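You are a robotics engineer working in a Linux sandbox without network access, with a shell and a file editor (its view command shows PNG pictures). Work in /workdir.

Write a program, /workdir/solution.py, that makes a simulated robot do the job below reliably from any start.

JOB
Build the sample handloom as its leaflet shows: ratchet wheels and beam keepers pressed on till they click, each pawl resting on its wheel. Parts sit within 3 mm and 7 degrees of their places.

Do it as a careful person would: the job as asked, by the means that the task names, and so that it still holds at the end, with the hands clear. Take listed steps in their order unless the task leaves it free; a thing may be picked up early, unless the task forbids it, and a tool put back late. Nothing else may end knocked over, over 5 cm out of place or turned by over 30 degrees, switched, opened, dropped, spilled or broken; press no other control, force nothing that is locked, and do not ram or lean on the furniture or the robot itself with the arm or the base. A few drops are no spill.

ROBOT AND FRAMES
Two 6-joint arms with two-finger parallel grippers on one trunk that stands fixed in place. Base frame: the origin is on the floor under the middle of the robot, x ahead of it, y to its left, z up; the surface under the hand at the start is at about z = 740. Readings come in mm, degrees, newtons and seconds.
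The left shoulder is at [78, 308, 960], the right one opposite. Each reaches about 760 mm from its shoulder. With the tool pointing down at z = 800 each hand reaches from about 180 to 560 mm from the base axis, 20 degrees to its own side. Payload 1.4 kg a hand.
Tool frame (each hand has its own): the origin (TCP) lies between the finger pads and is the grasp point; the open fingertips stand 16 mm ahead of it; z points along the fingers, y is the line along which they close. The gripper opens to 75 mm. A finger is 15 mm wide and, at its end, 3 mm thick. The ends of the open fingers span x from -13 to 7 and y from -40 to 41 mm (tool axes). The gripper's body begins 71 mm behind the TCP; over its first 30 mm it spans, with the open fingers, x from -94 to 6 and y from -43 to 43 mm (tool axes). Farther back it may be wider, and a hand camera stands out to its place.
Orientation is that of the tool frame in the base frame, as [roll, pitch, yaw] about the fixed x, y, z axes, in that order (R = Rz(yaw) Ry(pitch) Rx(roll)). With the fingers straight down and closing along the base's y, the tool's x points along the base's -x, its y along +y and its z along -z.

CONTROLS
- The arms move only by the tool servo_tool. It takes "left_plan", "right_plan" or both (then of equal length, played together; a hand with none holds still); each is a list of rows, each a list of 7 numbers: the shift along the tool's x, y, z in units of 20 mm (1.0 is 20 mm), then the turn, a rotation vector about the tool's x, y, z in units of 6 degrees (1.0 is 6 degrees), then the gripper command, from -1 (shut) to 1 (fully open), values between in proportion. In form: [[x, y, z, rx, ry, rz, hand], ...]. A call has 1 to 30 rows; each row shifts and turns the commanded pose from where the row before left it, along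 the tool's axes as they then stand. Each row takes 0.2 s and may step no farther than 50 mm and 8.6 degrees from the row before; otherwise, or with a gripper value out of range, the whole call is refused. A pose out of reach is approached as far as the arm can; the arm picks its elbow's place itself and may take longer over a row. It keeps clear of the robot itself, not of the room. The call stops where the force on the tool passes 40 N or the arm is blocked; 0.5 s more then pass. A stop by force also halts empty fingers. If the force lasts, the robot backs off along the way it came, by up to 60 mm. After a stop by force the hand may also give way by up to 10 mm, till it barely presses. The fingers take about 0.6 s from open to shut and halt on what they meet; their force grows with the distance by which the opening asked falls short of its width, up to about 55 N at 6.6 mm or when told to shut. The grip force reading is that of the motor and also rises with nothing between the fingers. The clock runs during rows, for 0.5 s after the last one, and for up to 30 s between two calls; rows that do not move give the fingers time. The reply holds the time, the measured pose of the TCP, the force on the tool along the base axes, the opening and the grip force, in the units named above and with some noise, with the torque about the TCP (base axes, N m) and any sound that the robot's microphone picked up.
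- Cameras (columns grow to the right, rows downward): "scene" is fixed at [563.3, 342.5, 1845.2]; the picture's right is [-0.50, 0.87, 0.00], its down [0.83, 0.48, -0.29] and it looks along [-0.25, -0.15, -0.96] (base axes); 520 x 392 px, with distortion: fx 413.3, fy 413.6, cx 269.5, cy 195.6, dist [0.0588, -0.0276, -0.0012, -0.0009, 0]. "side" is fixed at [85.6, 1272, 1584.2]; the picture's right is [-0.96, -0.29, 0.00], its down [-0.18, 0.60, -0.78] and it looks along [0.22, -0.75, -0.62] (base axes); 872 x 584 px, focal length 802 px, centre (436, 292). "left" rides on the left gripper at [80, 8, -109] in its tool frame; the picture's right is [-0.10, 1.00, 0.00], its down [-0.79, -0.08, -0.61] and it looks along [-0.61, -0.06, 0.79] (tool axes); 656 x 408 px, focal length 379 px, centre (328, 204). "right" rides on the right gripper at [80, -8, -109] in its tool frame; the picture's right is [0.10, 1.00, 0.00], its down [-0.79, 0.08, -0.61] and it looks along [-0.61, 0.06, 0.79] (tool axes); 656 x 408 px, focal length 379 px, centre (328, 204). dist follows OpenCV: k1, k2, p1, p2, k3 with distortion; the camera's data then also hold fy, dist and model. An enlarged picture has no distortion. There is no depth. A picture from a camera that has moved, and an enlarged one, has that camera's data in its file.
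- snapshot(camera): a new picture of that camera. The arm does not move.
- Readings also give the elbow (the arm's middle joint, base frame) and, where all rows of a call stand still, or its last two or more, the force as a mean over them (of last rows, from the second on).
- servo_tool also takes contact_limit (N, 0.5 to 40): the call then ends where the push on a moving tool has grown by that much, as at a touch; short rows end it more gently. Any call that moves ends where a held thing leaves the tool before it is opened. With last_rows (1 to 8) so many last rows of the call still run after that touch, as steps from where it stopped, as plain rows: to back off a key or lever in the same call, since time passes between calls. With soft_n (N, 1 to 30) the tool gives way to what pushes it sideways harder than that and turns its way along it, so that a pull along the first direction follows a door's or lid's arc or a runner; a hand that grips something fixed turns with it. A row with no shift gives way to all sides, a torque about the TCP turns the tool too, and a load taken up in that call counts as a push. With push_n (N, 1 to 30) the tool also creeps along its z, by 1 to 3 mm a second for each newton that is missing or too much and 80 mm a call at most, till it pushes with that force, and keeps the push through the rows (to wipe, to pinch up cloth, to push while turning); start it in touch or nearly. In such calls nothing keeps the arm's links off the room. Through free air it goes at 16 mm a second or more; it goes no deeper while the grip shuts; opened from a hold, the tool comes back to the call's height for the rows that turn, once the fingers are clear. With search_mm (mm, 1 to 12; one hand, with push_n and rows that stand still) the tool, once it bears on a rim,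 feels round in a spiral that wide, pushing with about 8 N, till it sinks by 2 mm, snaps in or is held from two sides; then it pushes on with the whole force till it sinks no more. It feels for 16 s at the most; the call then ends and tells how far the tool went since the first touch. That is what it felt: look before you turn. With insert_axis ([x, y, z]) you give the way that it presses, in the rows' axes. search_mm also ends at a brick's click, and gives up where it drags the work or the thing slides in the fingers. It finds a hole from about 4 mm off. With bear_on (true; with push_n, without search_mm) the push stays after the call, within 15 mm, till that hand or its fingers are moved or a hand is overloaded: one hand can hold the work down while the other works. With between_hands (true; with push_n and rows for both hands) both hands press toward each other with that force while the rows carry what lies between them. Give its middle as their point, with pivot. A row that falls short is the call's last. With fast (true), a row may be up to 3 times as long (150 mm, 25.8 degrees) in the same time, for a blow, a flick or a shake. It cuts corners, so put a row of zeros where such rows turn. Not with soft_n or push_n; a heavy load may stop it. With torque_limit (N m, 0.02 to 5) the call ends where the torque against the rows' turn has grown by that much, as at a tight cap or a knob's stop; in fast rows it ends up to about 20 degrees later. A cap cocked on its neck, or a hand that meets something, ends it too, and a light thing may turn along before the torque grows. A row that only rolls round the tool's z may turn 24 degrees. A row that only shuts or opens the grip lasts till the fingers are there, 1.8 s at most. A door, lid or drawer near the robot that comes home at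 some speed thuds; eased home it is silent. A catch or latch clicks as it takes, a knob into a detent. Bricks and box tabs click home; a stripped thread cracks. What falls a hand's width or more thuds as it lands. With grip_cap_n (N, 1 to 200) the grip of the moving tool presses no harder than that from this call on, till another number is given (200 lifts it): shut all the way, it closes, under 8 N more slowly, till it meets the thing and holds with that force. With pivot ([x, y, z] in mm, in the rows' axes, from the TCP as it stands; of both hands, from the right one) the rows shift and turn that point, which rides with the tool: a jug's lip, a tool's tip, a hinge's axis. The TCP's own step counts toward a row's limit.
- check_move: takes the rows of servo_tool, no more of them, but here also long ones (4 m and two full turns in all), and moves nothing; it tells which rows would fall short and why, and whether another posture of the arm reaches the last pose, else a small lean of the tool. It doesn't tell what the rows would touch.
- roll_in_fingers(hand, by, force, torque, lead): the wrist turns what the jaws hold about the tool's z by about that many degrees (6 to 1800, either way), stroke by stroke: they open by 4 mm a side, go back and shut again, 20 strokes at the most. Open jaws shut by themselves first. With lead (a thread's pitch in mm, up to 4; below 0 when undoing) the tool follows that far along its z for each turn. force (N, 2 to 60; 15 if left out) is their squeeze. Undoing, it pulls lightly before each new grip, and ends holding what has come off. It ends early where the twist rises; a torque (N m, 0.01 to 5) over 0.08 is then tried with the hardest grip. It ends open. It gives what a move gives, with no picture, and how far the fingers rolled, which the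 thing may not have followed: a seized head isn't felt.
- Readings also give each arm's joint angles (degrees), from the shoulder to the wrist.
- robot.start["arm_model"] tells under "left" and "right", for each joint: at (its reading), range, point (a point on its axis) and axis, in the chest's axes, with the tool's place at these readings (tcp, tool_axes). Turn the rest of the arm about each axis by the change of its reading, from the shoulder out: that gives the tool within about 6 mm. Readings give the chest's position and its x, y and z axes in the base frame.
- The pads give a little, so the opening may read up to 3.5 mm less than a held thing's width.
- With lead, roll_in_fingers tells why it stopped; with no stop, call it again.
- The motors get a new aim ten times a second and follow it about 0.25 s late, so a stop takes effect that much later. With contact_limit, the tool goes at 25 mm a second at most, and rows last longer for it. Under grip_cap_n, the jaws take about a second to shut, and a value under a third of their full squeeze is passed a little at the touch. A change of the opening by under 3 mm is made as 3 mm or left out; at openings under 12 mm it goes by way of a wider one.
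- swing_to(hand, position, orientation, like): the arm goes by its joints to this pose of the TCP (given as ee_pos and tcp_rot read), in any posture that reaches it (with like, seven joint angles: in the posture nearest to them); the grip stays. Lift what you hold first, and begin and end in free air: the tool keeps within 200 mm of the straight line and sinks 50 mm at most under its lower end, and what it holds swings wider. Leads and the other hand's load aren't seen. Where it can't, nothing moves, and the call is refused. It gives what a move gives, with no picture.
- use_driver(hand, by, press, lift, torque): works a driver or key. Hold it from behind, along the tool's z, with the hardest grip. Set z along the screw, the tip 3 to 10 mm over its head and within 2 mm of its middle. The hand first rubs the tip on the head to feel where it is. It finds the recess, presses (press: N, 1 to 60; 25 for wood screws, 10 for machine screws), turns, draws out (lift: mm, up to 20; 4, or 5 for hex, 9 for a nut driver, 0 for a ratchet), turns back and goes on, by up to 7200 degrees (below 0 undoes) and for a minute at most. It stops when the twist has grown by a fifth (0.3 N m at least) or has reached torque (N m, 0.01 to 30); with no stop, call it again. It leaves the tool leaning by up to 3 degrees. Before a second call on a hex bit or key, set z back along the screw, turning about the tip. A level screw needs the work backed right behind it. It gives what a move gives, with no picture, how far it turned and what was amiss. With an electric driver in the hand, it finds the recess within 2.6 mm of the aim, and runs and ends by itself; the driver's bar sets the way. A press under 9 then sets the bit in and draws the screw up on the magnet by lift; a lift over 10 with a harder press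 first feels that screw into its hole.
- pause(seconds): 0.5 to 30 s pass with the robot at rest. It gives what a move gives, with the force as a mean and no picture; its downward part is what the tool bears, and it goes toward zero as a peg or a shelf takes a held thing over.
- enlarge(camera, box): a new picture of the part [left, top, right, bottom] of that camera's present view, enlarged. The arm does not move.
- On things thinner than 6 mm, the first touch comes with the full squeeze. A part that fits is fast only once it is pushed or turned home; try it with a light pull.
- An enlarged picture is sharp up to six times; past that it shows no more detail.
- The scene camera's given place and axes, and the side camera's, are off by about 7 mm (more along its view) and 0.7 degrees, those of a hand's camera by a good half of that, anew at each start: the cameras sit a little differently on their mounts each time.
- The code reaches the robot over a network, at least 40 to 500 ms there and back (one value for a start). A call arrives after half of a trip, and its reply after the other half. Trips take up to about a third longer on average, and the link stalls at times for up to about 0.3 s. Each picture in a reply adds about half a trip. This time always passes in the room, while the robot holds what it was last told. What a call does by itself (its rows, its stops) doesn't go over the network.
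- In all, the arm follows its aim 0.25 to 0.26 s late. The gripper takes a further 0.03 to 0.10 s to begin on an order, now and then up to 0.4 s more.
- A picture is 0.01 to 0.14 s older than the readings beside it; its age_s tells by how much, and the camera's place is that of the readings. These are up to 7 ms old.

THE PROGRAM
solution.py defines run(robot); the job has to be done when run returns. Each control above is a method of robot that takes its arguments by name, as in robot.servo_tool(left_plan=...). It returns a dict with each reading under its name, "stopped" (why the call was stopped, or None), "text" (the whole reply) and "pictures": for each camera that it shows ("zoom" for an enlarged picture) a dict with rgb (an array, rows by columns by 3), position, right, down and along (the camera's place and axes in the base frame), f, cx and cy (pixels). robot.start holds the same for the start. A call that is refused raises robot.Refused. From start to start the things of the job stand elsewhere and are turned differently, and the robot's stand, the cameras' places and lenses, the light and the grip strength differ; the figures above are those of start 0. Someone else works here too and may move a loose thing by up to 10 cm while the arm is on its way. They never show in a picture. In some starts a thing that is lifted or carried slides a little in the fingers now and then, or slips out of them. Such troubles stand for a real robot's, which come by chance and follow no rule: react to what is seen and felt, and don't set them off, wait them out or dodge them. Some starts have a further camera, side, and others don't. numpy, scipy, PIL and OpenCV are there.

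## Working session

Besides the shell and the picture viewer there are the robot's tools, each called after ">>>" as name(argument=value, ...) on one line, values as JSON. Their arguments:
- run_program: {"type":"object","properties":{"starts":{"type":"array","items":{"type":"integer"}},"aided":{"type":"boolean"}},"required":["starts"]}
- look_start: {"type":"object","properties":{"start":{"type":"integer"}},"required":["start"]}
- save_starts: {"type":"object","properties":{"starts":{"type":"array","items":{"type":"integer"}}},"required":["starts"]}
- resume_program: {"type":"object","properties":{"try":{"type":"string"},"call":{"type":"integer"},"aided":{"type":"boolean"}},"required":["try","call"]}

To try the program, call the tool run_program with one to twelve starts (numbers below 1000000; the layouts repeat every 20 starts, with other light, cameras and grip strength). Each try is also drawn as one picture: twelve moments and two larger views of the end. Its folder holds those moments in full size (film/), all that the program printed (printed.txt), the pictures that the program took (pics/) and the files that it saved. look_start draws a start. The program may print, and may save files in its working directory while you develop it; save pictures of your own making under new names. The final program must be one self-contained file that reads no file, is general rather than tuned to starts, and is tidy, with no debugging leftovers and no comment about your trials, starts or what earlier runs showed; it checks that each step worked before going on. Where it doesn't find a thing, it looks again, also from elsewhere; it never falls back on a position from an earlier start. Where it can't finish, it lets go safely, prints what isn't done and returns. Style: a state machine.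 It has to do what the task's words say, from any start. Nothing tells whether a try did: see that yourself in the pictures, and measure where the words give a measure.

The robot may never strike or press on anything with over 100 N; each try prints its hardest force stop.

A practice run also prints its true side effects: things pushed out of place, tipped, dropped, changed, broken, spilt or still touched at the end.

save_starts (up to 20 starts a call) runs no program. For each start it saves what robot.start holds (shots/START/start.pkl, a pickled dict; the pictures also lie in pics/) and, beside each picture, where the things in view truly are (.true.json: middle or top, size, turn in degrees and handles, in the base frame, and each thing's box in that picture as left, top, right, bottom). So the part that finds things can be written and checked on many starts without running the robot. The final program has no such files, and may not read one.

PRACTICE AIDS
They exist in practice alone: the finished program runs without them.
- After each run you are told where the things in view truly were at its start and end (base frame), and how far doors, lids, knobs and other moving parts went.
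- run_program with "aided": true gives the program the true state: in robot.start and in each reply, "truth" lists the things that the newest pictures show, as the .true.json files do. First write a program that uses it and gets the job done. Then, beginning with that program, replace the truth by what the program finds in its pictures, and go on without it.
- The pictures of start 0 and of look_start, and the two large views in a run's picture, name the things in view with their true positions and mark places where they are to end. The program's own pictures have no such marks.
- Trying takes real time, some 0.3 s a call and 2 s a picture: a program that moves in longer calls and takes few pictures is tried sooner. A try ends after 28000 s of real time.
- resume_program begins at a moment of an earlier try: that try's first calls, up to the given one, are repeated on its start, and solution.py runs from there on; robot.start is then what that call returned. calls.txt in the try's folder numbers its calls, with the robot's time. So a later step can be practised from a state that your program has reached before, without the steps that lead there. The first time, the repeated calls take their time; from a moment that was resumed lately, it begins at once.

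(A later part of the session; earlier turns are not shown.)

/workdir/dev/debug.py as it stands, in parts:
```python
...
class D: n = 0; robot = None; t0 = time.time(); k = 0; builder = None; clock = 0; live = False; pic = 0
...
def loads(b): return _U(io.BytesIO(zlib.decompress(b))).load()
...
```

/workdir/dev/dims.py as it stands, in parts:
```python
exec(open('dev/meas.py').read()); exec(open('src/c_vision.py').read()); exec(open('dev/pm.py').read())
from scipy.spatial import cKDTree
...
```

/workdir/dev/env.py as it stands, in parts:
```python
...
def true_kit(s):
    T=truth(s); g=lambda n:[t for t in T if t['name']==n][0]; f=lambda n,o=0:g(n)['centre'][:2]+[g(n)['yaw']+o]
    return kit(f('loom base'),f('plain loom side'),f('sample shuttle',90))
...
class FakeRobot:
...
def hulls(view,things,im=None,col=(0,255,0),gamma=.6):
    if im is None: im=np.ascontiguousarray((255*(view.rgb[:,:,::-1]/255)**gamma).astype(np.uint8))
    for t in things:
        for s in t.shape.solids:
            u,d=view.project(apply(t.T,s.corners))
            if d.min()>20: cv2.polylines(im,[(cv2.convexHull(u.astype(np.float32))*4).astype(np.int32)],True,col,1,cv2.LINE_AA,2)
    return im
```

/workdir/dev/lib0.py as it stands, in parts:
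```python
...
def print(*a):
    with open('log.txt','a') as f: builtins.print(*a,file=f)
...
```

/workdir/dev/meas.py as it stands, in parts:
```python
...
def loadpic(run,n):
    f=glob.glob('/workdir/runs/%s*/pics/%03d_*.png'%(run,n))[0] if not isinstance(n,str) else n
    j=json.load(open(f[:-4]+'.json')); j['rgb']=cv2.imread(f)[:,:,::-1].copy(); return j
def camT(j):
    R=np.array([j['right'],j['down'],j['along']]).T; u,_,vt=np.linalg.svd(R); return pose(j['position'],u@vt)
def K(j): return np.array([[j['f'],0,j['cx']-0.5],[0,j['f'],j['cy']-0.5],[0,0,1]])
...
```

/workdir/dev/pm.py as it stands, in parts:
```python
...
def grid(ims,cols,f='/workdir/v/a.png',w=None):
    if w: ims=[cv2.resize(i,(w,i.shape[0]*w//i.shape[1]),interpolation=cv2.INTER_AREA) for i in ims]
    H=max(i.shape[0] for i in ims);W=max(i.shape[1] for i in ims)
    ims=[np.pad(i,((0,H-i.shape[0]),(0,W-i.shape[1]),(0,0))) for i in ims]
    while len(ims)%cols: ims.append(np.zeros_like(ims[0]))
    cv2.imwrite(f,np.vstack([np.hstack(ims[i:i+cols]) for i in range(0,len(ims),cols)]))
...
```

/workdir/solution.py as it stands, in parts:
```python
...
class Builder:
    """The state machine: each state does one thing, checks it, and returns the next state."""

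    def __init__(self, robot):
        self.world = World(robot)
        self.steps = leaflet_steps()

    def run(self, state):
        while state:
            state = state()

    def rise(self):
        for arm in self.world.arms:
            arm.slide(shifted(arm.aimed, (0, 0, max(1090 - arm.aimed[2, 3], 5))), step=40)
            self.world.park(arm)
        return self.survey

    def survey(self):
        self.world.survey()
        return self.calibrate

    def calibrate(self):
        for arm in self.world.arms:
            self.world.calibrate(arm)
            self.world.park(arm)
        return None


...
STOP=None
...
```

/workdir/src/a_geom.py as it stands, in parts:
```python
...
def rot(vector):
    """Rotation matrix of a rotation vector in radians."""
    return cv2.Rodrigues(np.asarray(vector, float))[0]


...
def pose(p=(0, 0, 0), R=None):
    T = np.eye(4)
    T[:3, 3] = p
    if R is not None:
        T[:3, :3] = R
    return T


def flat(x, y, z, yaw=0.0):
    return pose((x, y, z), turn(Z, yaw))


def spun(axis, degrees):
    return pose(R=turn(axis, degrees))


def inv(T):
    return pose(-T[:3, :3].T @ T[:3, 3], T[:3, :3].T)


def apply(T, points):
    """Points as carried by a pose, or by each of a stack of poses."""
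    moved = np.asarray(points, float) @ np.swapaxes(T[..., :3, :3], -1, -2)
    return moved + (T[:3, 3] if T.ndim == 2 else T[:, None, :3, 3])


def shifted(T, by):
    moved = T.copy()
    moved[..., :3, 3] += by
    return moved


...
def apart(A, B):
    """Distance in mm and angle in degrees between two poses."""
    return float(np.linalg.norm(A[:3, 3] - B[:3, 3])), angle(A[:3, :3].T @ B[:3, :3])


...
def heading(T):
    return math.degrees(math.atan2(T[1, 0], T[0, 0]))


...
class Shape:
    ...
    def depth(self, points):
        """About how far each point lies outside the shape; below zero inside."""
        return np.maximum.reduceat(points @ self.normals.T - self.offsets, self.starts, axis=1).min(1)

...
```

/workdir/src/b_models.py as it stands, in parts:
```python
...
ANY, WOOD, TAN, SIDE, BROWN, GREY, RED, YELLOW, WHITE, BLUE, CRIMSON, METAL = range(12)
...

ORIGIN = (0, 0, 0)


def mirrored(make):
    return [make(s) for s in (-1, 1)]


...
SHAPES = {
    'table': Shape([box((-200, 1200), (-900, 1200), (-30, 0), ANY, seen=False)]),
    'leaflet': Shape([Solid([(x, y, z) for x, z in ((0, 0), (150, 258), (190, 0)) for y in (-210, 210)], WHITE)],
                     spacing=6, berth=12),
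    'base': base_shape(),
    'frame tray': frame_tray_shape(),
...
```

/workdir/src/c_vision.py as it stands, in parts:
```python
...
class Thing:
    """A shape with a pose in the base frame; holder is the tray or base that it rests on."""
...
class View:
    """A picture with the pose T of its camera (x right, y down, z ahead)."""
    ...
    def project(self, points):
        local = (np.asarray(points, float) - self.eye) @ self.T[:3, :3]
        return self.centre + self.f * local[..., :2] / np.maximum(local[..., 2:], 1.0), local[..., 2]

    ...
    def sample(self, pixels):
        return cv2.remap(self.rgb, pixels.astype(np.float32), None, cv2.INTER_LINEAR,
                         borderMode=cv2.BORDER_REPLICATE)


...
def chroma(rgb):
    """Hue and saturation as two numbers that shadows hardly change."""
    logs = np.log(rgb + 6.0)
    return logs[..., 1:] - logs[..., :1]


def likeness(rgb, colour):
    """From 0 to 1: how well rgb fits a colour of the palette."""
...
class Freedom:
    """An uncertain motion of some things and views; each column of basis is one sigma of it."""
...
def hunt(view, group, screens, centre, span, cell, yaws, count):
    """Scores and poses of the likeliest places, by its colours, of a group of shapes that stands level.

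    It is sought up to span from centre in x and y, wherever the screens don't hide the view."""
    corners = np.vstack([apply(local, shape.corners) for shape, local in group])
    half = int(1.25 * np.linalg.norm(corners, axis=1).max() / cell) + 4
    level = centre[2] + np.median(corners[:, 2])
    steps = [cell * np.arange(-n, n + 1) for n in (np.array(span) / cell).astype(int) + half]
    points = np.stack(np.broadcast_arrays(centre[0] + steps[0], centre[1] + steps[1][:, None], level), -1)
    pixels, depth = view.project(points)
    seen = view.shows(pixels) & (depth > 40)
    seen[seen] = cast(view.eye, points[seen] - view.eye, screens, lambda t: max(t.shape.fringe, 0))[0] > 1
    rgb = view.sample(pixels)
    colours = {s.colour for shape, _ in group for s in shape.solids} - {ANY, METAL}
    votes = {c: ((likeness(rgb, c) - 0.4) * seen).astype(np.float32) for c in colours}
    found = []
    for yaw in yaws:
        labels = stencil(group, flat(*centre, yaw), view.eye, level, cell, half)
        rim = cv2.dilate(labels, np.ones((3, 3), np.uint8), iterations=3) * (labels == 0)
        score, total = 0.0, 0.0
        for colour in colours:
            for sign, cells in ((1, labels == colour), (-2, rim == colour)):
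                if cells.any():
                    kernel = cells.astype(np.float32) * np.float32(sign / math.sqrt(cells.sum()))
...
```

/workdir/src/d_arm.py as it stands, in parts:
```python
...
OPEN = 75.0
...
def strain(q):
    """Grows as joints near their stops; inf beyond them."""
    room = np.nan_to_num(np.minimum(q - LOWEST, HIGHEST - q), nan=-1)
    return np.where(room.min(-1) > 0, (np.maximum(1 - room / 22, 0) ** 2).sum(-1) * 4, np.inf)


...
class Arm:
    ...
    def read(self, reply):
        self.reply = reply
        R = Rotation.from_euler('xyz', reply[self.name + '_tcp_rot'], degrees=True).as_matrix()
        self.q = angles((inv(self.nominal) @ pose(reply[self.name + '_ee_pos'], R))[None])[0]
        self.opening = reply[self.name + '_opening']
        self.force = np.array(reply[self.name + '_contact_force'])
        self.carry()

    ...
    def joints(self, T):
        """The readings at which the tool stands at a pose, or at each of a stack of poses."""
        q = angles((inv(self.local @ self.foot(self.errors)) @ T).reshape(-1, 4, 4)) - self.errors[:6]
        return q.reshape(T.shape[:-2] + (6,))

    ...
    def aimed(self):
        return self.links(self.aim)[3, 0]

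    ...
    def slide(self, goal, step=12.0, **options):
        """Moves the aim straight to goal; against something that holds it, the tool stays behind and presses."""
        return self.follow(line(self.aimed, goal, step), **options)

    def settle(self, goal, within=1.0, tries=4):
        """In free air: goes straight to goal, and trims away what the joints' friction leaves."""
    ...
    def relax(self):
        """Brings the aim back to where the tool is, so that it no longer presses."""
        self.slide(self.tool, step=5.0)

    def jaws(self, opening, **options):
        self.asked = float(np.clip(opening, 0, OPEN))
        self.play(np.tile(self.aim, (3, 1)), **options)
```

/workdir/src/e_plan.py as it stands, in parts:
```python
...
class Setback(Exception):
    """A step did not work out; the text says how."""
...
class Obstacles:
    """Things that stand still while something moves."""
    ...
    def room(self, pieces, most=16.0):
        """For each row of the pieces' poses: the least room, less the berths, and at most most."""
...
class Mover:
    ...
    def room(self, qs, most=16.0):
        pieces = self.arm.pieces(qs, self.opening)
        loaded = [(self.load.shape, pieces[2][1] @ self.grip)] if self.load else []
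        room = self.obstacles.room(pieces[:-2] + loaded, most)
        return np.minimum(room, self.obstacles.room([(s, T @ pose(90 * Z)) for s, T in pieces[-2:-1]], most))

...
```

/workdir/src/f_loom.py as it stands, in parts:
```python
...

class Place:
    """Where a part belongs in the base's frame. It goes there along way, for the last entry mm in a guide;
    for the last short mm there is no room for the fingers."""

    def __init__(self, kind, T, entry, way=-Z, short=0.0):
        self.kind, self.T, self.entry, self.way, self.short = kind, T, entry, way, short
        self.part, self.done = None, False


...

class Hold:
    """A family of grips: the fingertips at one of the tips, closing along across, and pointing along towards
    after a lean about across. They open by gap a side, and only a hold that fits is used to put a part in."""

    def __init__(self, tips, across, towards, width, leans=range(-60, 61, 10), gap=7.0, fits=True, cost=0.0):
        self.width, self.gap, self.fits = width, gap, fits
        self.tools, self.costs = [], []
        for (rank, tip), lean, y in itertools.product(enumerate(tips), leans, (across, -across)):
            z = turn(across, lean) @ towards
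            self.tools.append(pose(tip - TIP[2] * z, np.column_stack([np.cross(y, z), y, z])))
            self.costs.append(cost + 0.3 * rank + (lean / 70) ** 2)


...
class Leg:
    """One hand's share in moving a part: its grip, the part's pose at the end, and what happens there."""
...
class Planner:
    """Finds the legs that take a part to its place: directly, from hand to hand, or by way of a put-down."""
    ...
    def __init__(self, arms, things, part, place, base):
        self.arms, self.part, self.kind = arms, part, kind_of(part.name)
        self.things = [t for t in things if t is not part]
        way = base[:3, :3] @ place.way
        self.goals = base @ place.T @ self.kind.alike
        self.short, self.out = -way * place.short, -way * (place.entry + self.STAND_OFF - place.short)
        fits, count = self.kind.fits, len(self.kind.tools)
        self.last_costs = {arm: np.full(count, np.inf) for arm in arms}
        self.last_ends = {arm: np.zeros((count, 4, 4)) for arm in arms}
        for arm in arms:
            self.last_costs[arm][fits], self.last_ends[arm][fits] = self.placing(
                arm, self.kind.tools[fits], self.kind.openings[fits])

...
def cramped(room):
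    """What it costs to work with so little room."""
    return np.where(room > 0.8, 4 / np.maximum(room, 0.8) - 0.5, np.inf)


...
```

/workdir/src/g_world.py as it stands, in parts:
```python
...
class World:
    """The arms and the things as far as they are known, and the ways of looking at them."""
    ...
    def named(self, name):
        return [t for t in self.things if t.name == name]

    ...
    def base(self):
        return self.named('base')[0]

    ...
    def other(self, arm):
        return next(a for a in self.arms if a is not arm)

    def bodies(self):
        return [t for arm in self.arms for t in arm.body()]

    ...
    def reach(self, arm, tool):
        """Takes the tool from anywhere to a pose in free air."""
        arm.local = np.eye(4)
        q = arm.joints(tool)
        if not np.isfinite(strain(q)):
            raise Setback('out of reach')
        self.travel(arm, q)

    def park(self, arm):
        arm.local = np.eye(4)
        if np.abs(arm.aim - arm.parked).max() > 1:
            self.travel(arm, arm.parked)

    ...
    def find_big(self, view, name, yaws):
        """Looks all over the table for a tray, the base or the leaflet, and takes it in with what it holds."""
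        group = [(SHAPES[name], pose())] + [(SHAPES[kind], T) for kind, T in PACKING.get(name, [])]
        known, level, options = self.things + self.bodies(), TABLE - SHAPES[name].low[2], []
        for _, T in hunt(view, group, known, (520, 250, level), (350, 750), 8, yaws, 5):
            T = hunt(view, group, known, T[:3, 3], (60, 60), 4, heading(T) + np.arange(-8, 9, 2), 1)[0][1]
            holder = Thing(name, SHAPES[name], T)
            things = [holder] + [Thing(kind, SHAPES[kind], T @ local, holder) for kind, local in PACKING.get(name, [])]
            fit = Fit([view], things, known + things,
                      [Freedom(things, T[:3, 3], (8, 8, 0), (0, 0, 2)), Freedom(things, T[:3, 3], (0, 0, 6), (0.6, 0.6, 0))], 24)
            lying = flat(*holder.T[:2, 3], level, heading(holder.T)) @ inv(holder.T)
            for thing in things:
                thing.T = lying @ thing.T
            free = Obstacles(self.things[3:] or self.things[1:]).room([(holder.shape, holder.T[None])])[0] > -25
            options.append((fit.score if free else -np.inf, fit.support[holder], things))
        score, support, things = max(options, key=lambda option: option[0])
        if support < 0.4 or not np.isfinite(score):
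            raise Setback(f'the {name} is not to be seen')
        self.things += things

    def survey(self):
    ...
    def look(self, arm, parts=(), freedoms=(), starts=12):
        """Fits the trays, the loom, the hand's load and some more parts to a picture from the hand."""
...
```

View /workdir/v/a.png

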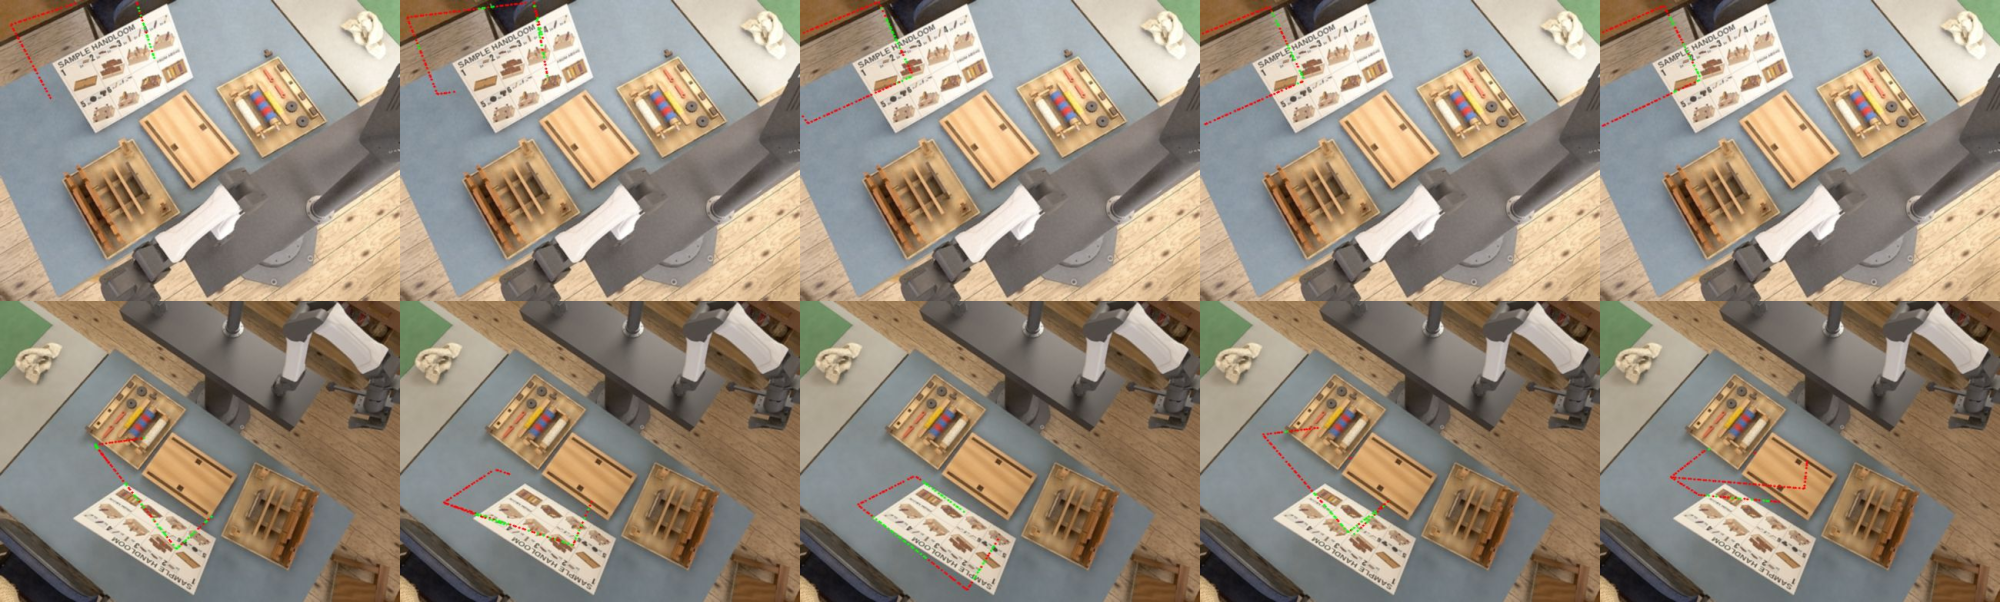

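```bash
cd /workdir && cat > dev/t.py <<'E'
exec(open('dev/env.py').read())
def undist(p):
    Km=np.array([[p['f'],0,p['cx']-.5],[0,p.get('fy',p['f']),p['cy']-.5],[0,0,1]])
    q=dict(p); q['rgb']=cv2.undistort(p['rgb'],Km,np.array(p.get('dist',[0]*5)),None,K(p)); return q
for s in range(20):
    S=FakeRobot(s).start; p=S['pictures']['scene']; W=true_kit(s); v=View(undist(p),camT(p)); b=W[0].T
    g=np.random.default_rng(0).uniform(-1,1,(300,1,3))
    wood=np.median(v.sample(v.project(apply(b,(g*(100,35,0))[:,0]))[0][:,None])[:,0],0)
    r=v.sample(v.project(b[:3,3]+(270,0,100)+g*(50,150,0))[0])[:,0]; paper=np.median(r[np.argsort(-r.min(1))[:100]],0)
    r=v.sample(v.project(b[:3,3]+(150,0,-20)+g*(200,700,0))[0])[:,0]; c=chroma(r); table=np.median(r[np.argsort(-c[:,1])[:80]],0)
    print(s,'wood',wood.round(),chroma(wood),'paper',paper.round(),chroma(paper),'table',table.round(),chroma(table),'d',chroma(paper)-chroma(wood),chroma(table)-chroma(wood),'%.2f %.2f'%(likeness(paper,WHITE),likeness(table,WHITE)))
E
python3 dev/t.py
```

```text
0 wood [220. 158. 102.] [-0.32 -0.73] paper [247. 238. 232.] [-0.03 -0.06] table [118. 133. 148.] [0.11 0.22] d [0.29 0.67] [0.43 0.95] 0.82 0.23
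1 wood [211. 165. 112.] [-0.24 -0.61] paper [245. 248. 252.] [0.01 0.03] table [ 94. 118. 141.] [0.21 0.38] d [0.25 0.64] [0.45 1.  ] 0.62 0.06
2 wood [207. 158.  94.] [-0.26 -0.75] paper [249. 253. 246.] [ 0.02 -0.01] table [ 89. 109. 123.] [0.19 0.31] d [0.28 0.74] [0.45 1.06] 0.70 0.10
3 wood [221. 157.  98.] [-0.33 -0.78] paper [254. 254. 253.] [-0. -0.] table [104. 120. 141.] [0.14 0.29] d [0.33 0.78] [0.47 1.07] 0.70 0.13
4 wood [216. 163. 103.] [-0.27 -0.71] paper [239. 236. 232.] [-0.01 -0.03] table [ 91. 108. 123.] [0.16 0.29] d [0.26 0.68] [0.44 1.  ] 0.75 0.13
5 wood [193. 129.  72.] [-0.39 -0.94] paper [251. 238. 222.] [-0.05 -0.12] table [ 96. 103. 109.] [0.07 0.12] d [0.34 0.82] [0.45 1.06] 0.93 0.41
6 wood [183. 132.  80.] [-0.31 -0.79] paper [235. 230. 222.] [-0.02 -0.06] table [ 88. 103. 116.] [0.15 0.26] d [0.29 0.73] [0.47 1.05] 0.81 0.16
7 wood [188. 143.  89.] [-0.26 -0.71] paper [231. 237. 234.] [0.02 0.01] table [ 78.  96. 109.] [0.19 0.31] d [0.29 0.72] [0.46 1.02] 0.66 0.10
8 wood [247. 188. 123.] [-0.27 -0.68] paper [254. 252. 240.] [-0.01 -0.05] table [110. 123. 134.] [0.11 0.19] d [0.26 0.62] [0.38 0.87] 0.80 0.27
9 wood [217. 151.  83.] [-0.35 -0.92] paper [249. 234. 208.] [-0.06 -0.18] table [106. 115. 119.] [0.08 0.11] d [0.29 0.74] [0.44 1.03] 0.98 0.41
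10 wood [207. 146.  90.] [-0.34 -0.8 ] paper [247. 241. 236.] [-0.03 -0.04] table [100. 114. 129.] [0.12 0.24] d [0.31 0.76] [0.46 1.04] 0.78 0.19
11 wood [199. 138.  77.] [-0.35 -0.91] paper [229. 214. 189.] [-0.07 -0.19] table [ 85.  94. 102.] [0.09 0.17] d [0.28 0.72] [0.45 1.07] 0.99 0.31
12 wood [199. 133.  77.] [-0.39 -0.91] paper [222. 204. 184.] [-0.08 -0.18] table [ 87.  95. 102.] [0.08 0.14] d [0.3  0.72] [0.47 1.05] 0.99 0.36
13 wood [206. 146.  83.] [-0.33 -0.87] paper [212. 198. 177.] [-0.07 -0.18] table [115. 121. 125.] [0.05 0.08] d [0.27 0.69] [0.38 0.95] 0.98 0.50
14 wood [221. 166. 104.] [-0.27 -0.72] paper [241. 238. 232.] [-0.01 -0.04] table [104. 124. 138.] [0.16 0.27] d [0.26 0.69] [0.44 0.99] 0.77 0.15
15 wood [212. 156.  94.] [-0.3  -0.78] paper [242. 247. 243.] [0.02 0.  ] table [ 93. 110. 125.] [0.16 0.28] d [0.31 0.78] [0.45 1.06] 0.67 0.14
16 wood [248. 185. 111.] [-0.29 -0.78] paper [254. 254. 248.] [-0.   -0.03] table [122. 138. 147.] [0.12 0.18] d [0.29 0.75] [0.41 0.96] 0.75 0.27
17 wood [240. 173. 104.] [-0.32 -0.81] paper [255. 254. 252.] [-0.   -0.01] table [102. 117. 129.] [0.13 0.23] d [0.32 0.79] [0.45 1.03] 0.71 0.20
18 wood [254. 223. 199.] [-0.13 -0.24] paper [254. 247. 226.] [-0.03 -0.11] table [118. 127. 132.] [0.07 0.11] d [0.1  0.12] [0.19 0.34] 0.90 0.43
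19 wood [211. 151.  92.] [-0.32 -0.8 ] paper [251. 252. 249.] [ 0.   -0.01] table [122. 139. 153.] [0.12 0.22] d [0.33 0.79] [0.45 1.02] 0.70 0.22
```

```bash
cd /workdir && python3 - <<'E'
p='src/c_vision.py'; s=open(p).read()
s=s.replace('''    votes = {c: ((likeness(rgb, c) - 0.4) * seen).astype(np.float32) for c in colours}
''','''    light = np.log((rgb.mean(2) + 5) / (np.median(rgb.mean(2)[seen]) + 5)) if seen.any() else 0.0
    votes = {c: likeness(rgb, c) * (np.clip(4 * SHADES[c] * light - 0.6, 0, 1) if c in SHADES else 1) for c in colours}
    votes = {c: ((vote - 0.4) * seen).astype(np.float32) for c, vote in votes.items()}
''')
open(p,'w').write(s)
p='src/b_models.py'; s=open(p).read()
s=s.replace('''
ORIGIN = ''','''SHADES = {WHITE: 1, GREY: -1, BROWN: -1}

ORIGIN = ''',1)
open(p,'w').write(s)
E
cat > dev/envd.py <<'E'
exec(open('/workdir/dev/env.py').read())
STATES=[];STOP=None
exec(compile(open('/workdir/dev/debug.py').read(),'debug','exec'))
def undist(p):
    Km=np.array([[p['f'],0,p['cx']-.5],[0,p.get('fy',p['f']),p['cy']-.5],[0,0,1]])
    q=dict(p); q['rgb']=cv2.undistort(p['rgb'],Km,np.array(p.get('dist',[0]*5)),None,K(p)); return q
def rundir(r): return glob.glob('/workdir/runs/%s*'%r)[0]
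class Replay:
    "hands back the recorded pictures from call n on"
    def __init__(s,run,n=0):
        s.d=rundir(run); s.n=n; s.start={'pictures':{c:loadpic(None,s.d+'/pics/000_%s.png'%c) for c in('scene','left','right')}} if os.path.exists(s.d+'/pics/000_scene.png') else None
    def _next(s):
        while True:
            s.n+=1; f=glob.glob(s.d+'/pics/%03d_*.png'%s.n)
            if f or s.n>9999: return {'pictures':{f[0].split('_')[-1][:-4]:loadpic(None,f[0])}}
    def snapshot(s,**k): return s._next()
    def enlarge(s,**k): return s._next()
def state(run,n):
    D.robot=Replay(run,n); f=sorted(glob.glob(rundir(run)+'/state%04d_*.pk'%n),key=os.path.getmtime)[0]; return loads(open(f,'rb').read())[0]
def relook(run,n):
    D.robot=Replay(run,n-1); return loads(open(rundir(run)+'/look%04d.pk'%n,'rb').read())
def calls(run):
    out=[];f=open(rundir(run)+'/calls.pk','rb')
    try:
        while 1: out.append(pickle.load(f))
    except EOFError: return out
E
cat > dev/t.py <<'E'
exec(open('dev/envd.py').read())
log=lambda *a:0
ims=[]
for s in range(20):
    R=FakeRobot(s); w=World(R); p=R.start['pictures']['scene']; v=View(undist(p),camT(p)); W=true_kit(s); out=[]; t0=time.time()
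    for name, yaws in (('fittings tray', range(0, 360, 8)), ('base', range(0, 180, 8)),('frame tray', range(0, 360, 8)), ('leaflet', range(-48, 49, 8))):
        try:
            w.find_big(v,name,yaws); T=w.named(name)[0].T; tr=[t for t in W if t.name==name]
            e=(T[:2,3]-tr[0].T[:2,3],(heading(T)-heading(tr[0].T)+90)%180-90 if name=='base' else heading(T)-heading(tr[0].T)) if tr else (T[:2,3]-w.base.T[:2,3],heading(T))
            out.append('%4d %4d %4d'%(*e[0],e[1]))
        except Setback as e: out.append('      --      ')
    print(s,' | '.join(out),'%.1f'%(time.time()-t0),flush=True)
    ims.append(hulls(v,w.holders+w.named('leaflet'),gamma=1))
grid(ims,5,w=390)
E
python3 dev/t.py
```

```text
0   -4   11    0 |   -5    9    0 |   -8    7    0 |  263  236  -10 8.1
1   10   10    0 |    6   12    0 |    4   13    0 |       --       6.4
2    9   14    1 |    1   13    1 |       --       |  367  321  -24 7.4
3    4   -9    0 |    3  -13    0 |    0  -12    0 |       --       7.7
4    0   -3    0 |    2   -4    0 |    5   -5    0 |       --       8.6
5   25    8    0 |   22   10    0 |   18   11    0 |       --       7.4
6   13  -25    0 |   16  -23    0 |   14  -22    0 |       --       7.2
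7  -10    0    0 |   -9    0    0 |   -8    1    0 |       --       5.9
8   -1    6    0 |    3    4    0 |    3    7    0 |       --       6.7
9    0   -4    0 |    0   -4    0 |   32 -894 -176 |  184 -320    7 6.3
10   -2    7    0 |   -6    1    0 |  -10   -1    0 |       --       7.1
11    6   -5    0 |    3   -4    0 |   -3   -6    0 |  176 -132    6 5.6
12    6   -9    0 |    9  -11    0 |    9  -11    0 |       --       6.6
13   10    3    0 |    9    5    0 |  -40 -650    1 |  333 -287    0 7.3
14    0   12    0 |    4    9    0 |    7   10    0 |  230  -65   -8 7.9
15   -6    3    0 |   -4    3    0 |   -5    4    0 |       --       9.3
16   14    8    0 |   19    7   -1 |   26    7    0 |       --       8.5
17   11  -13    0 |   14  -14    0 |  -37 -698   11 |       --       7.6
18    3   -7    0 |    8   -8    0 |   11   -7    0 |       --       5.6
19    5    7    0 |    1    9    0 |   -2    8    0 |       --       7.7
```

```bash
cd /workdir && cat > dev/t.py <<'E'
exec(open('dev/envd.py').read())
log=lambda *a:0
ims=[]
for s in (1,3,5,8,13,18):
    R=FakeRobot(s); w=World(R); p=R.start['pictures']['scene']; v=View(undist(p),camT(p)); W=true_kit(s)
    rgb=v.rgb; light=np.log((rgb.mean(2)+5)/(np.median(rgb.mean(2))+5)); vote=likeness(rgb,WHITE)*np.clip(4*light-.6,0,1)
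    im=cv2.cvtColor((vote*255).astype(np.uint8),cv2.COLOR_GRAY2BGR)
    c=hunt(v,[(SHAPES['leaflet'],pose())],w.things+W+w.bodies(),(520,250,740),(350,750),8,range(-48,49,8),3)
    print(s,[(round(float(a),2),T[:2,3],round(heading(T))) for a,T in c])
    ims.append(hulls(v,[Thing('',SHAPES['leaflet'],T) for _,T in c[:1]],im))
grid(ims,3)
E
python3 dev/t.py
```

```text
1 [(0.05, array([864., 442.]), -32), (0.05, array([840., 514.]), -48), (0.05, array([864., 370.]), -16)]
3 [(0.03, array([ 864., -270.]), -48), (0.03, array([ 864., -214.]), 48), (0.02, array([864., -38.]), 40)]
5 [(0.07, array([864., 586.]), 40), (0.06, array([864., 506.]), -48), (0.06, array([864., 666.]), 24)]
8 [(0.07, array([864., 586.]), 0), (0.07, array([864., 450.]), 0), (0.07, array([864., 386.]), -8)]
13 [(0.03, array([ 856., -302.]), 0), (0.03, array([832., -38.]), 8), (0.03, array([ 848., -150.]), 8)]
18 [(0.07, array([864., 378.]), -8), (0.07, array([864., 578.]), 8), (0.07, array([864., 434.]), 0)]
```

View /workdir/v/a.png

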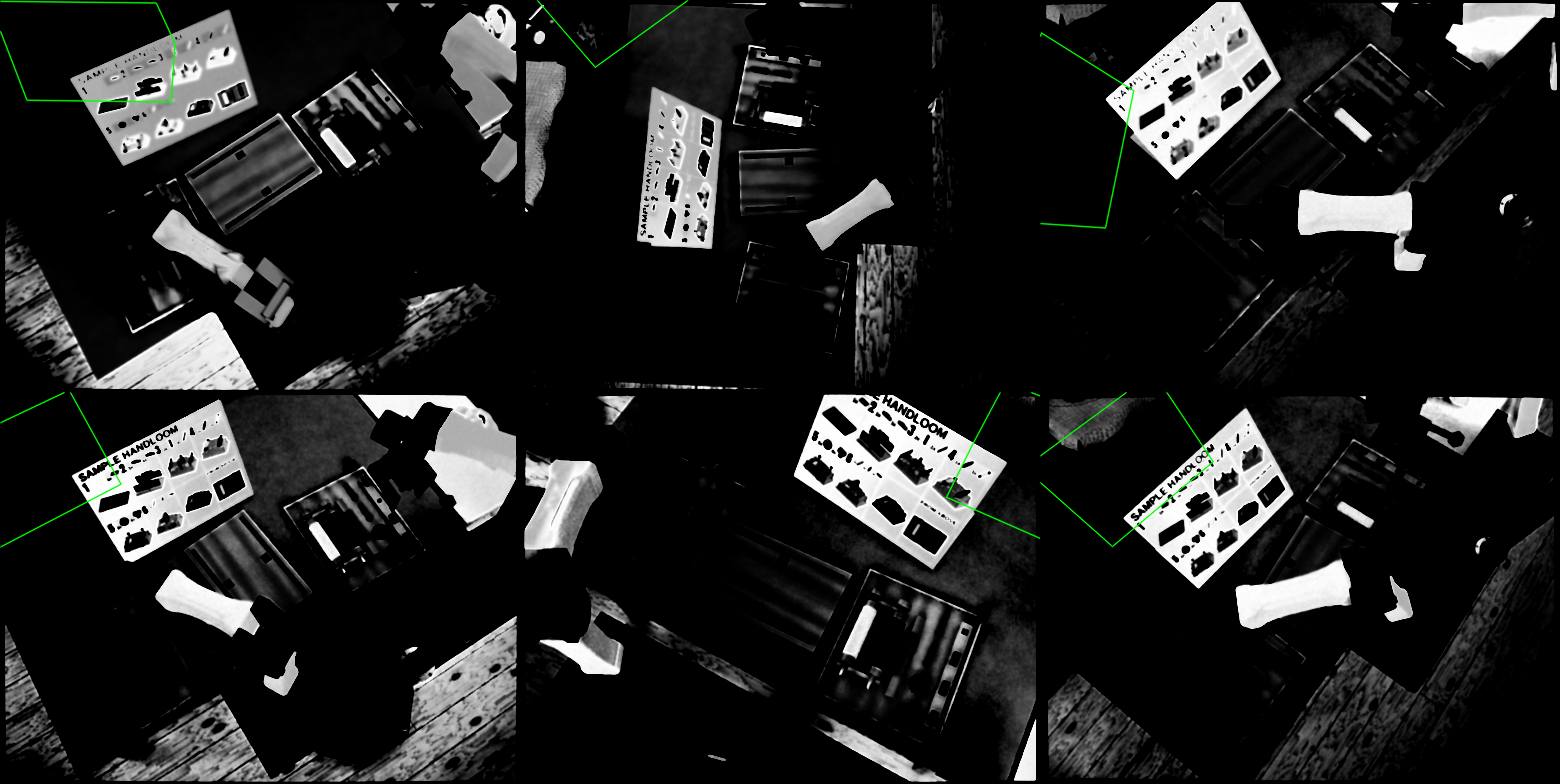

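```bash
cd /workdir && sed -i 's/level = centre\[2\] + np.median(corners\[:, 2\])/level = centre[2] + corners[:, 2].mean()/' src/c_vision.py && cat > dev/surv.py <<'E'
exec(open('dev/envd.py').read())
log=lambda *a:0
ims=[]
for s in range(20):
    R=FakeRobot(s); w=World(R); p=R.start['pictures']['scene']; v=View(undist(p),camT(p)); W=true_kit(s); out=[]; t0=time.time()
    for name, yaws in (('fittings tray', range(0, 360, 8)), ('base', range(0, 180, 8)),('frame tray', range(0, 360, 8)), ('leaflet', range(-48, 49, 8))):
        try:
            w.find_big(v,name,yaws); T=w.named(name)[0].T; tr=[t for t in W if t.name==name]
            e=(T[:2,3]-tr[0].T[:2,3],(heading(T)-heading(tr[0].T)+90)%180-90 if name=='base' else heading(T)-heading(tr[0].T)) if tr else (T[:2,3]-w.base.T[:2,3],heading(T))
            out.append('%4d %4d %4d'%(*e[0],e[1]))
        except Setback as e: out.append('      --      ')
    print(s,' | '.join(out),'%.1f'%(time.time()-t0),flush=True)
    ims.append(hulls(v,w.holders+w.named('leaflet'),gamma=1))
grid(ims,5,w=390)
E
python3 dev/surv.py
```

```text
0   -5   10    0 |   -5    9    0 |   -8    7    0 |  210  -41  -11 6.9
1   10   10    0 |    6   12    0 |    4   13    0 |  191   89   -4 6.3
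2    9   14    1 |    1   13    1 |   36 -885 -185 |  211   13   -2 6.1
3    4   -9    0 |    3  -13    0 |    0  -12    0 |  234   16    0 7.2
4    0   -3    0 |    2   -4    0 |   -2 -898 -173 |  190  -44    5 6.4
5   25    8    0 |   22   10    0 |   18   11    0 |  193   -2    2 7.3
6   13  -25    0 |   16  -23    0 |   66 -682   -7 |  151   75    8 7.5
7  -10    0    0 |   -9    0    0 |   -8    1    0 |  203  -34    6 5.9
8   -1    6    0 |    3    4    0 |    3    7    0 |  199   65    0 6.3
9    0   -4    0 |    0   -4    0 |   32 -894 -176 |  198 -106    5 5.8
10   -2    7    0 |   -6    1    0 |  -10    0    0 |  203  -49    0 5.8
11    6   -5    0 |    3   -4    0 |   -3   -6    0 |  157   22    6 5.7
12    6   -9    0 |    9  -11    0 |    9  -11    0 |  227    8   -1 7.0
13   10    3    0 |    9    5    0 |  -40 -650    1 |  252 -112   -9 7.4
14    0   12    0 |    4    9    0 |    7   10    0 |  249   65   -8 6.3
15   -6    3    0 |   -4    3    0 |   -5    4    0 |  150   29   -1 7.5
16   14    8    0 |   19    7   -1 |   26    7    0 |  230    7   -9 6.8
17   11  -13    0 |   14  -14    0 |  -37 -698   11 |  191  -91    1 6.1
18    3   -7    0 |    8   -8    0 |   11   -7    0 |  220   19   -5 5.7
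19    5    8    0 |    1    9    0 |   -2    8    0 |  172    3    6 6.1
```

```bash
cd /workdir && python3 - <<'E'
p='src/g_world.py'; s=open(p).read()
s=s.replace('''        for _, T in hunt(view, group, known, (520, 250, level), (350, 750), 8, yaws, 5):
''','''        found = [T for _, T in hunt(view, group, known, (520, 250, level), (350, 750), 8, yaws, 24)]
        taken = [apply(t.T, t.shape.middle)[:2] for t in self.holders]
        for T in [T for T in found if all(np.linalg.norm(apply(T, group[0][0].middle)[:2] - p) > 200 for p in taken)][:4]:
''')
s=s.replace('''            free = Obstacles(self.things[3:] or self.things[1:]).room([(holder.shape, holder.T[None])])[0] > -25
            options.append((fit.score if free else -np.inf, fit.support[holder], things))
        score, support, things = max(options, key=lambda option: option[0])
        if support < 0.4 or not np.isfinite(score):
            raise Setback(f'the {name} is not to be seen')
        self.things += things
''','''            if fit.support[holder] > 0.4:
                options.append((fit.score, things))
        if not options:
            raise Setback(f'the {name} is not to be seen')
        self.things += max(options, key=lambda option: option[0])[1]
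''')
open(p,'w').write(s)
p='src/f_loom.py'; s=open(p).read()
a=s.index("class Place:"); b=s.index("class Hold:")
s=s[:a]+'''class Fitting:
    """How a kind of part goes home: along way in the base's frame, and for the last entry mm in a guide.

    For the last short mm there is no room for the fingers. nose is the point of the part that leads. It lands
    leaning by slant degrees, and aside mm from its middle, along each of the two directions across the way."""

    def __init__(self, entry, nose, slant, aside, way=-Z, short=0.0):
        self.entry, self.nose, self.way, self.short = entry, np.array(nose, float), way, short
        self.slant, self.aside = np.array(slant, float), np.array(aside, float)


FITTINGS = {
    'side': Fitting(14, ORIGIN, (0.8, 4), (3, 2.5)),
    'post': Fitting(14, ORIGIN, (3, 3), (2.5, 2.5)),
    'rail': Fitting(36, (0, 0, 18), (3, 1.5), (2, 2)),
    'beam': Fitting(41, ORIGIN, (0, 2), (0, 1.5)),
    'wheel': Fitting(17, ORIGIN, (0, 10), (0, 2.5), Y, 9),
    'keeper': Fitting(17, (0, 0, -17), (4, 4), (2, 1.5)),
    'pawl': Fitting(16, ORIGIN, (0, 10), (0, 2.5), Y, 9),
    'heddle': Fitting(76, ORIGIN, (3, 2), (2, 2)),
    'shuttle': Fitting(8, (0, 0, -5), (5, 0), (2.5, 0)),
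}


class Place:
    """Where a part belongs, in the base's frame."""

    def __init__(self, kind, T):
        self.kind, self.T, self.fitting = kind, T, FITTINGS[kind.split()[-1]]
        self.part, self.done = None, False


def leaflet_steps():
    upright = spun(X, 90)
    return [
        [Place('plain side', flat(0, 85, -14)), Place('pinned side', flat(0, -85, -14))],
        [Place('post', flat(0, 64, -14, 180)), Place('post', flat(0, -64, -14))]
        + mirrored(lambda s: Place('rail', flat(s * 128, 0, 30, 90))),
        [Place('cloth beam', flat(-85, 0, 40.6, 90)), Place('warp beam', flat(85, 0, 40.6, 90))],
        mirrored(lambda s: Place('wheel', pose((s * 85, -100, 40.6)) @ upright))
        + [Place('keeper', flat(s * 85, t * 85, 66)) for t in (-1, 1) for s in (-1, 1)],
        mirrored(lambda s: Place('pawl', flat(s * 42, -100, 74, 90 - 90 * s) @ upright))
        + [Place('heddle', flat(0, 0, 20.5, 90)), Place('shuttle', flat(-35, 0, 88, 90))]]


'''+s[b:]
s=s.replace('''        way = base[:3, :3] @ place.way
        self.goals = base @ place.T @ self.kind.alike
        self.short, self.out = -way * place.short, -way * (place.entry + self.STAND_OFF - place.short)
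''','''        way, short = base[:3, :3] @ place.fitting.way, place.fitting.short
        self.goals = base @ place.T @ self.kind.alike
        self.short, self.out = -way * short, -way * (place.fitting.entry + self.STAND_OFF - short)
''')
open(p,'w').write(s)
E
cat > src/h_build.py <<'E'
# ---------------------------------------------------------------- putting a part in

class Insertion:
    """Leads the part in an arm's hand to its seat. Places are told as two ways across, and the way left to go."""

    def __init__(self, world, arm, fitting, seat):
        self.world, self.arm, self.fitting, self.seat = world, arm, fitting, seat
        self.signs = np.ones(2)

    @property
    def frame(self):
        base, way = self.world.base.T, self.fitting.way
        return pose(apply(base @ self.seat, self.fitting.nose), base[:3, :3] @ np.column_stack([X, np.cross(X, way), -way]))

    def tool(self, across, left, slant=0.0):
        """The tool's pose for the part at a place, leaning by a share of its slant."""
        u, v = np.radians(self.fitting.slant * self.signs * slant)
        part = self.frame @ pose((*across, left), rot((-v, u, 0))) @ inv(self.frame) @ self.world.base.T @ self.seat
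        return part @ inv(self.arm.grip)

    def where(self, tool=None):
        part = (self.arm.tool if tool is None else tool) @ self.arm.grip
        return apply(inv(self.frame) @ part, self.fitting.nose)

    def hover(self):
        """Brings the part just over the rim, leaning and a little aside, as the camera sees it."""
        fitting, arm, mover = self.fitting, self.arm, self.world.mover(self.arm)
        mover.load, options = None, []
        for signs in itertools.product((-1, 1), (-1,) if fitting.short else (-1, 1)):
            self.signs = np.array(signs)
            qs = arm.joints(np.array([self.tool((0, 0), fitting.entry + up, 1) for up in (-5, 10)]))
            if np.isfinite(strain(qs)).all():
                options.append(((strain(qs) + cramped(mover.room(qs, 8.0) + 3)).sum(), signs))
        if not options:
            raise Setback('there is no room to lean the part')
        self.signs = np.array(min(options)[1])
        for left in (12, 7):
            arm.settle(self.tool(-fitting.aside * self.signs, fitting.entry + left, 1))
            self.world.look(arm)
        arm.settle(self.tool(-fitting.aside * self.signs, fitting.entry + 7, 1))


# ---------------------------------------------------------------- the job

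class Builder:
    """The state machine: each state does one thing, checks it, and returns the next state."""

    def __init__(self, robot):
        self.world = World(robot)
        self.steps = leaflet_steps()
        self.place, self.legs, self.insertion = None, [], None

    def run(self, state):
        while state:
            state = state()

    @property
    def part(self):
        return self.place.part

    def rise(self):
        for arm in self.world.arms:
            arm.slide(shifted(arm.aimed, (0, 0, max(1090 - arm.aimed[2, 3], 5))), step=40)
            self.world.park(arm)
        return self.survey

    def survey(self):
        self.world.survey()
        return self.calibrate

    def calibrate(self):
        for arm in self.world.arms:
            self.world.calibrate(arm)
            self.world.park(arm)
        return self.lay_out

    def lay_out(self):
        base = self.world.base
        if base.T[:2, 1] @ (1, 0.6) < 0:
            base.T = base.T @ spun(Z, 180)
        return self.choose

    def choose(self):
        self.place = next((p for step in self.steps for p in step if not p.done), None)
        if not self.place:
            return None
        self.place.part = next(t for t in self.world.named(self.place.kind) if t not in self.world.built)
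        return self.plan

    def plan(self):
        world = self.world
        held = next((leg for leg in self.legs if leg.arm.load), None)
        if held:
            held.tool = inv(held.arm.grip)
        _, self.legs = Planner(world.arms, world.things, self.part, self.place, world.base.T).plan(held)
        if not self.legs:
            raise Setback(f'no way to bring the {self.part.name} to its place')
        if not held:
            return self.spot
        return {Leg.PLACE: self.carry, Leg.PASS: self.offer, Leg.PUT_DOWN: self.put_down}[self.legs[0].ending]

    def spot(self):
        """Brings the open hand before the part and looks where exactly that is."""
        world, leg, part = self.world, self.legs[0], self.part
        arm, offered = leg.arm, world.other(leg.arm).load
        if not offered:
            world.park(world.other(arm))
        before = leg.tool @ pose(-Planner.BACK * Z)
        arm.jaws(OPEN if world.mover(arm, OPEN).room([arm.joints(part.T @ before)])[0] > 5 else leg.opening)
        world.reach(arm, part.T @ before)
        for _ in range(3):
            middle = apply(part.T, part.shape.middle)
            play = Freedom([part], middle, 0.8, 1.5) if offered else Freedom([part], middle, (2.5, 2.5, 0.7), (1, 1, 3))
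            fit = world.look(arm, [part], [play], 24)
            if fit.support[part] < 0.35:
                raise Setback(f'the {part.name} is not where it was')
            if apart(arm.tool, part.T @ before)[0] < 4:
                return self.grasp
            arm.settle(part.T @ before, 2.0)
        raise Setback(f'the hand does not get to the {part.name}')

    def grasp(self):
        world, leg, part = self.world, self.legs[0], self.part
        arm, goal = leg.arm, part.T @ leg.tool
        arm.jaws(leg.opening)
        arm.settle(goal @ pose(-18 * Z), 1.5)
        arm.settle(goal)
        arm.jaws(0)
        if not -5 < arm.opening - leg.width < 2.5:
            raise Setback(f'the fingers missed the {part.name}')
        giver = world.other(arm)
        arm.load, arm.grip, part.holder = part, inv(leg.tool), None
        if giver.load:
            giver.let_go(self.giving.opening)
        else:
            arm.slide(shifted(arm.aimed, Planner.LIFT * Z), step=8.0)
        arm.carry()
        return self.weigh

    def weigh(self):
        """Looks how the part sits in the fingers."""
        self.world.look(self.legs[0].arm, starts=24)
        return self.plan

    def offer(self):
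        leg = self.legs[0]
        self.world.reach(leg.arm, leg.end @ leg.tool)
        self.world.look(leg.arm)
        self.giving = self.legs.pop(0)
        return self.spot

    def put_down(self):
        world, leg, part = self.world, self.legs[0], self.part
        arm = leg.arm
        world.park(world.other(arm))
        world.reach(arm, shifted(leg.end, Planner.LIFT * Z) @ leg.tool)
        world.look(arm)
        arm.settle(shifted(leg.end, 8 * Z) @ inv(arm.grip))
        arm.slide(shifted(arm.aimed, -14 * Z), step=3.0)
        arm.relax()
        arm.let_go(leg.opening)
        part.holder = min(world.holders, key=lambda t: t.shape.depth(apply(inv(t.T), [part.T[:3, 3]]))[0])
        return self.plan

    def carry(self):
        world, leg = self.world, self.legs[0]
        self.insertion = Insertion(world, leg.arm, self.place.fitting, inv(world.base.T) @ leg.end)
        world.park(world.other(leg.arm))
        world.reach(leg.arm, self.insertion.tool((0, 0), self.place.fitting.entry + Planner.STAND_OFF))
        world.look(leg.arm, starts=24)
        return self.aim

    def aim(self):
        self.insertion.hover()
        return self.insert

    def insert(self):
        return None


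def run(robot):
    builder = Builder(robot)
    builder.run(builder.rise)
E
cat >> src/d_arm.py <<'E'

    def let_go(self, opening):
        """Opens the fingers and draws them back."""
        self.load = None
        self.jaws(opening)
        self.slide(self.aimed @ pose(-45 * Z), step=8.0)
E
python3 dev/mk.py
```

```text
1655 lines
```

>>> run_program(starts=[10])

```text
start 10: the program ran to its end; ended at 115 s after 60 calls; force stops 0; side effects: sampler side1 is still touched; picture: runs/010_start10/film.png
truly, at the start (base frame, mm): loom base middle [343.0, 262.0, 751.0], turned -90.0 degrees; pinned loom side middle [368.0, 643.0, 801.0], turned 0.0 degrees; cross rail middle [368.0, 595.0, 771.0], turned 0.0 degrees; cloth beam middle [353.0, 31.0, 772.0], turned -93.0 degrees; pawl middle [374.0, -133.0, 751.0], turned -3.0 degrees; heddle post middle [245.0, 488.0, 804.0], turned -90.0 degrees; plain loom side middle [368.0, 697.0, 801.0], turned 0.0 degrees; cross rail middle [368.0, 553.0, 771.0], turned 0.0 degrees; warp beam middle [349.0, -33.0, 772.0], turned -93.0 degrees; pawl middle [452.0, -137.0, 751.0], turned -3.0 degrees; heddle post middle [489.0, 487.0, 804.0], turned -90.0 degrees; heddle middle [367.0, 511.0, 794.0], turned 0.0 degrees; sample shuttle middle [346.0, -81.0, 755.0], turned -93.0 degrees; beam keeper middle [236.0, -173.0, 764.0], turned -3.0 degrees; beam keeper middle [306.0, -177.0, 764.0], turned -3.0 degrees; beam keeper middle [375.0, -181.0, 764.0], turned -3.0 degrees
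truly, at the end (base frame, mm): loom base middle [343.0, 262.0, 751.0], turned -90.0 degrees; pinned loom side middle [368.0, 638.0, 800.0], turned 0.0 degrees; cross rail middle [368.0, 595.0, 771.0], turned 0.0 degrees; cloth beam middle [353.0, 31.0, 772.0], turned -93.0 degrees; pawl middle [374.0, -133.0, 751.0], turned -3.0 degrees; heddle post middle [245.0, 488.0, 804.0], turned -90.0 degrees; plain loom side middle [426.0, 261.0, 821.0], turned -90.0 degrees; cross rail middle [368.0, 553.0, 771.0], turned 0.0 degrees; warp beam middle [349.0, -33.0, 772.0], turned -93.0 degrees; pawl middle [452.0, -137.0, 751.0], turned -3.0 degrees; heddle post middle [489.0, 487.0, 804.0], turned -90.0 degrees; heddle middle [367.0, 511.0, 794.0], turned 0.0 degrees; sample shuttle middle [346.0, -81.0, 755.0], turned -93.0 degrees; beam keeper middle [236.0, -173.0, 764.0], turned -3.0 degrees; beam keeper middle [306.0, -177.0, 764.0], turned -3.0 degrees; beam keeper middle [375.0, -181.0, 764.0], turned -3.0 degrees
```

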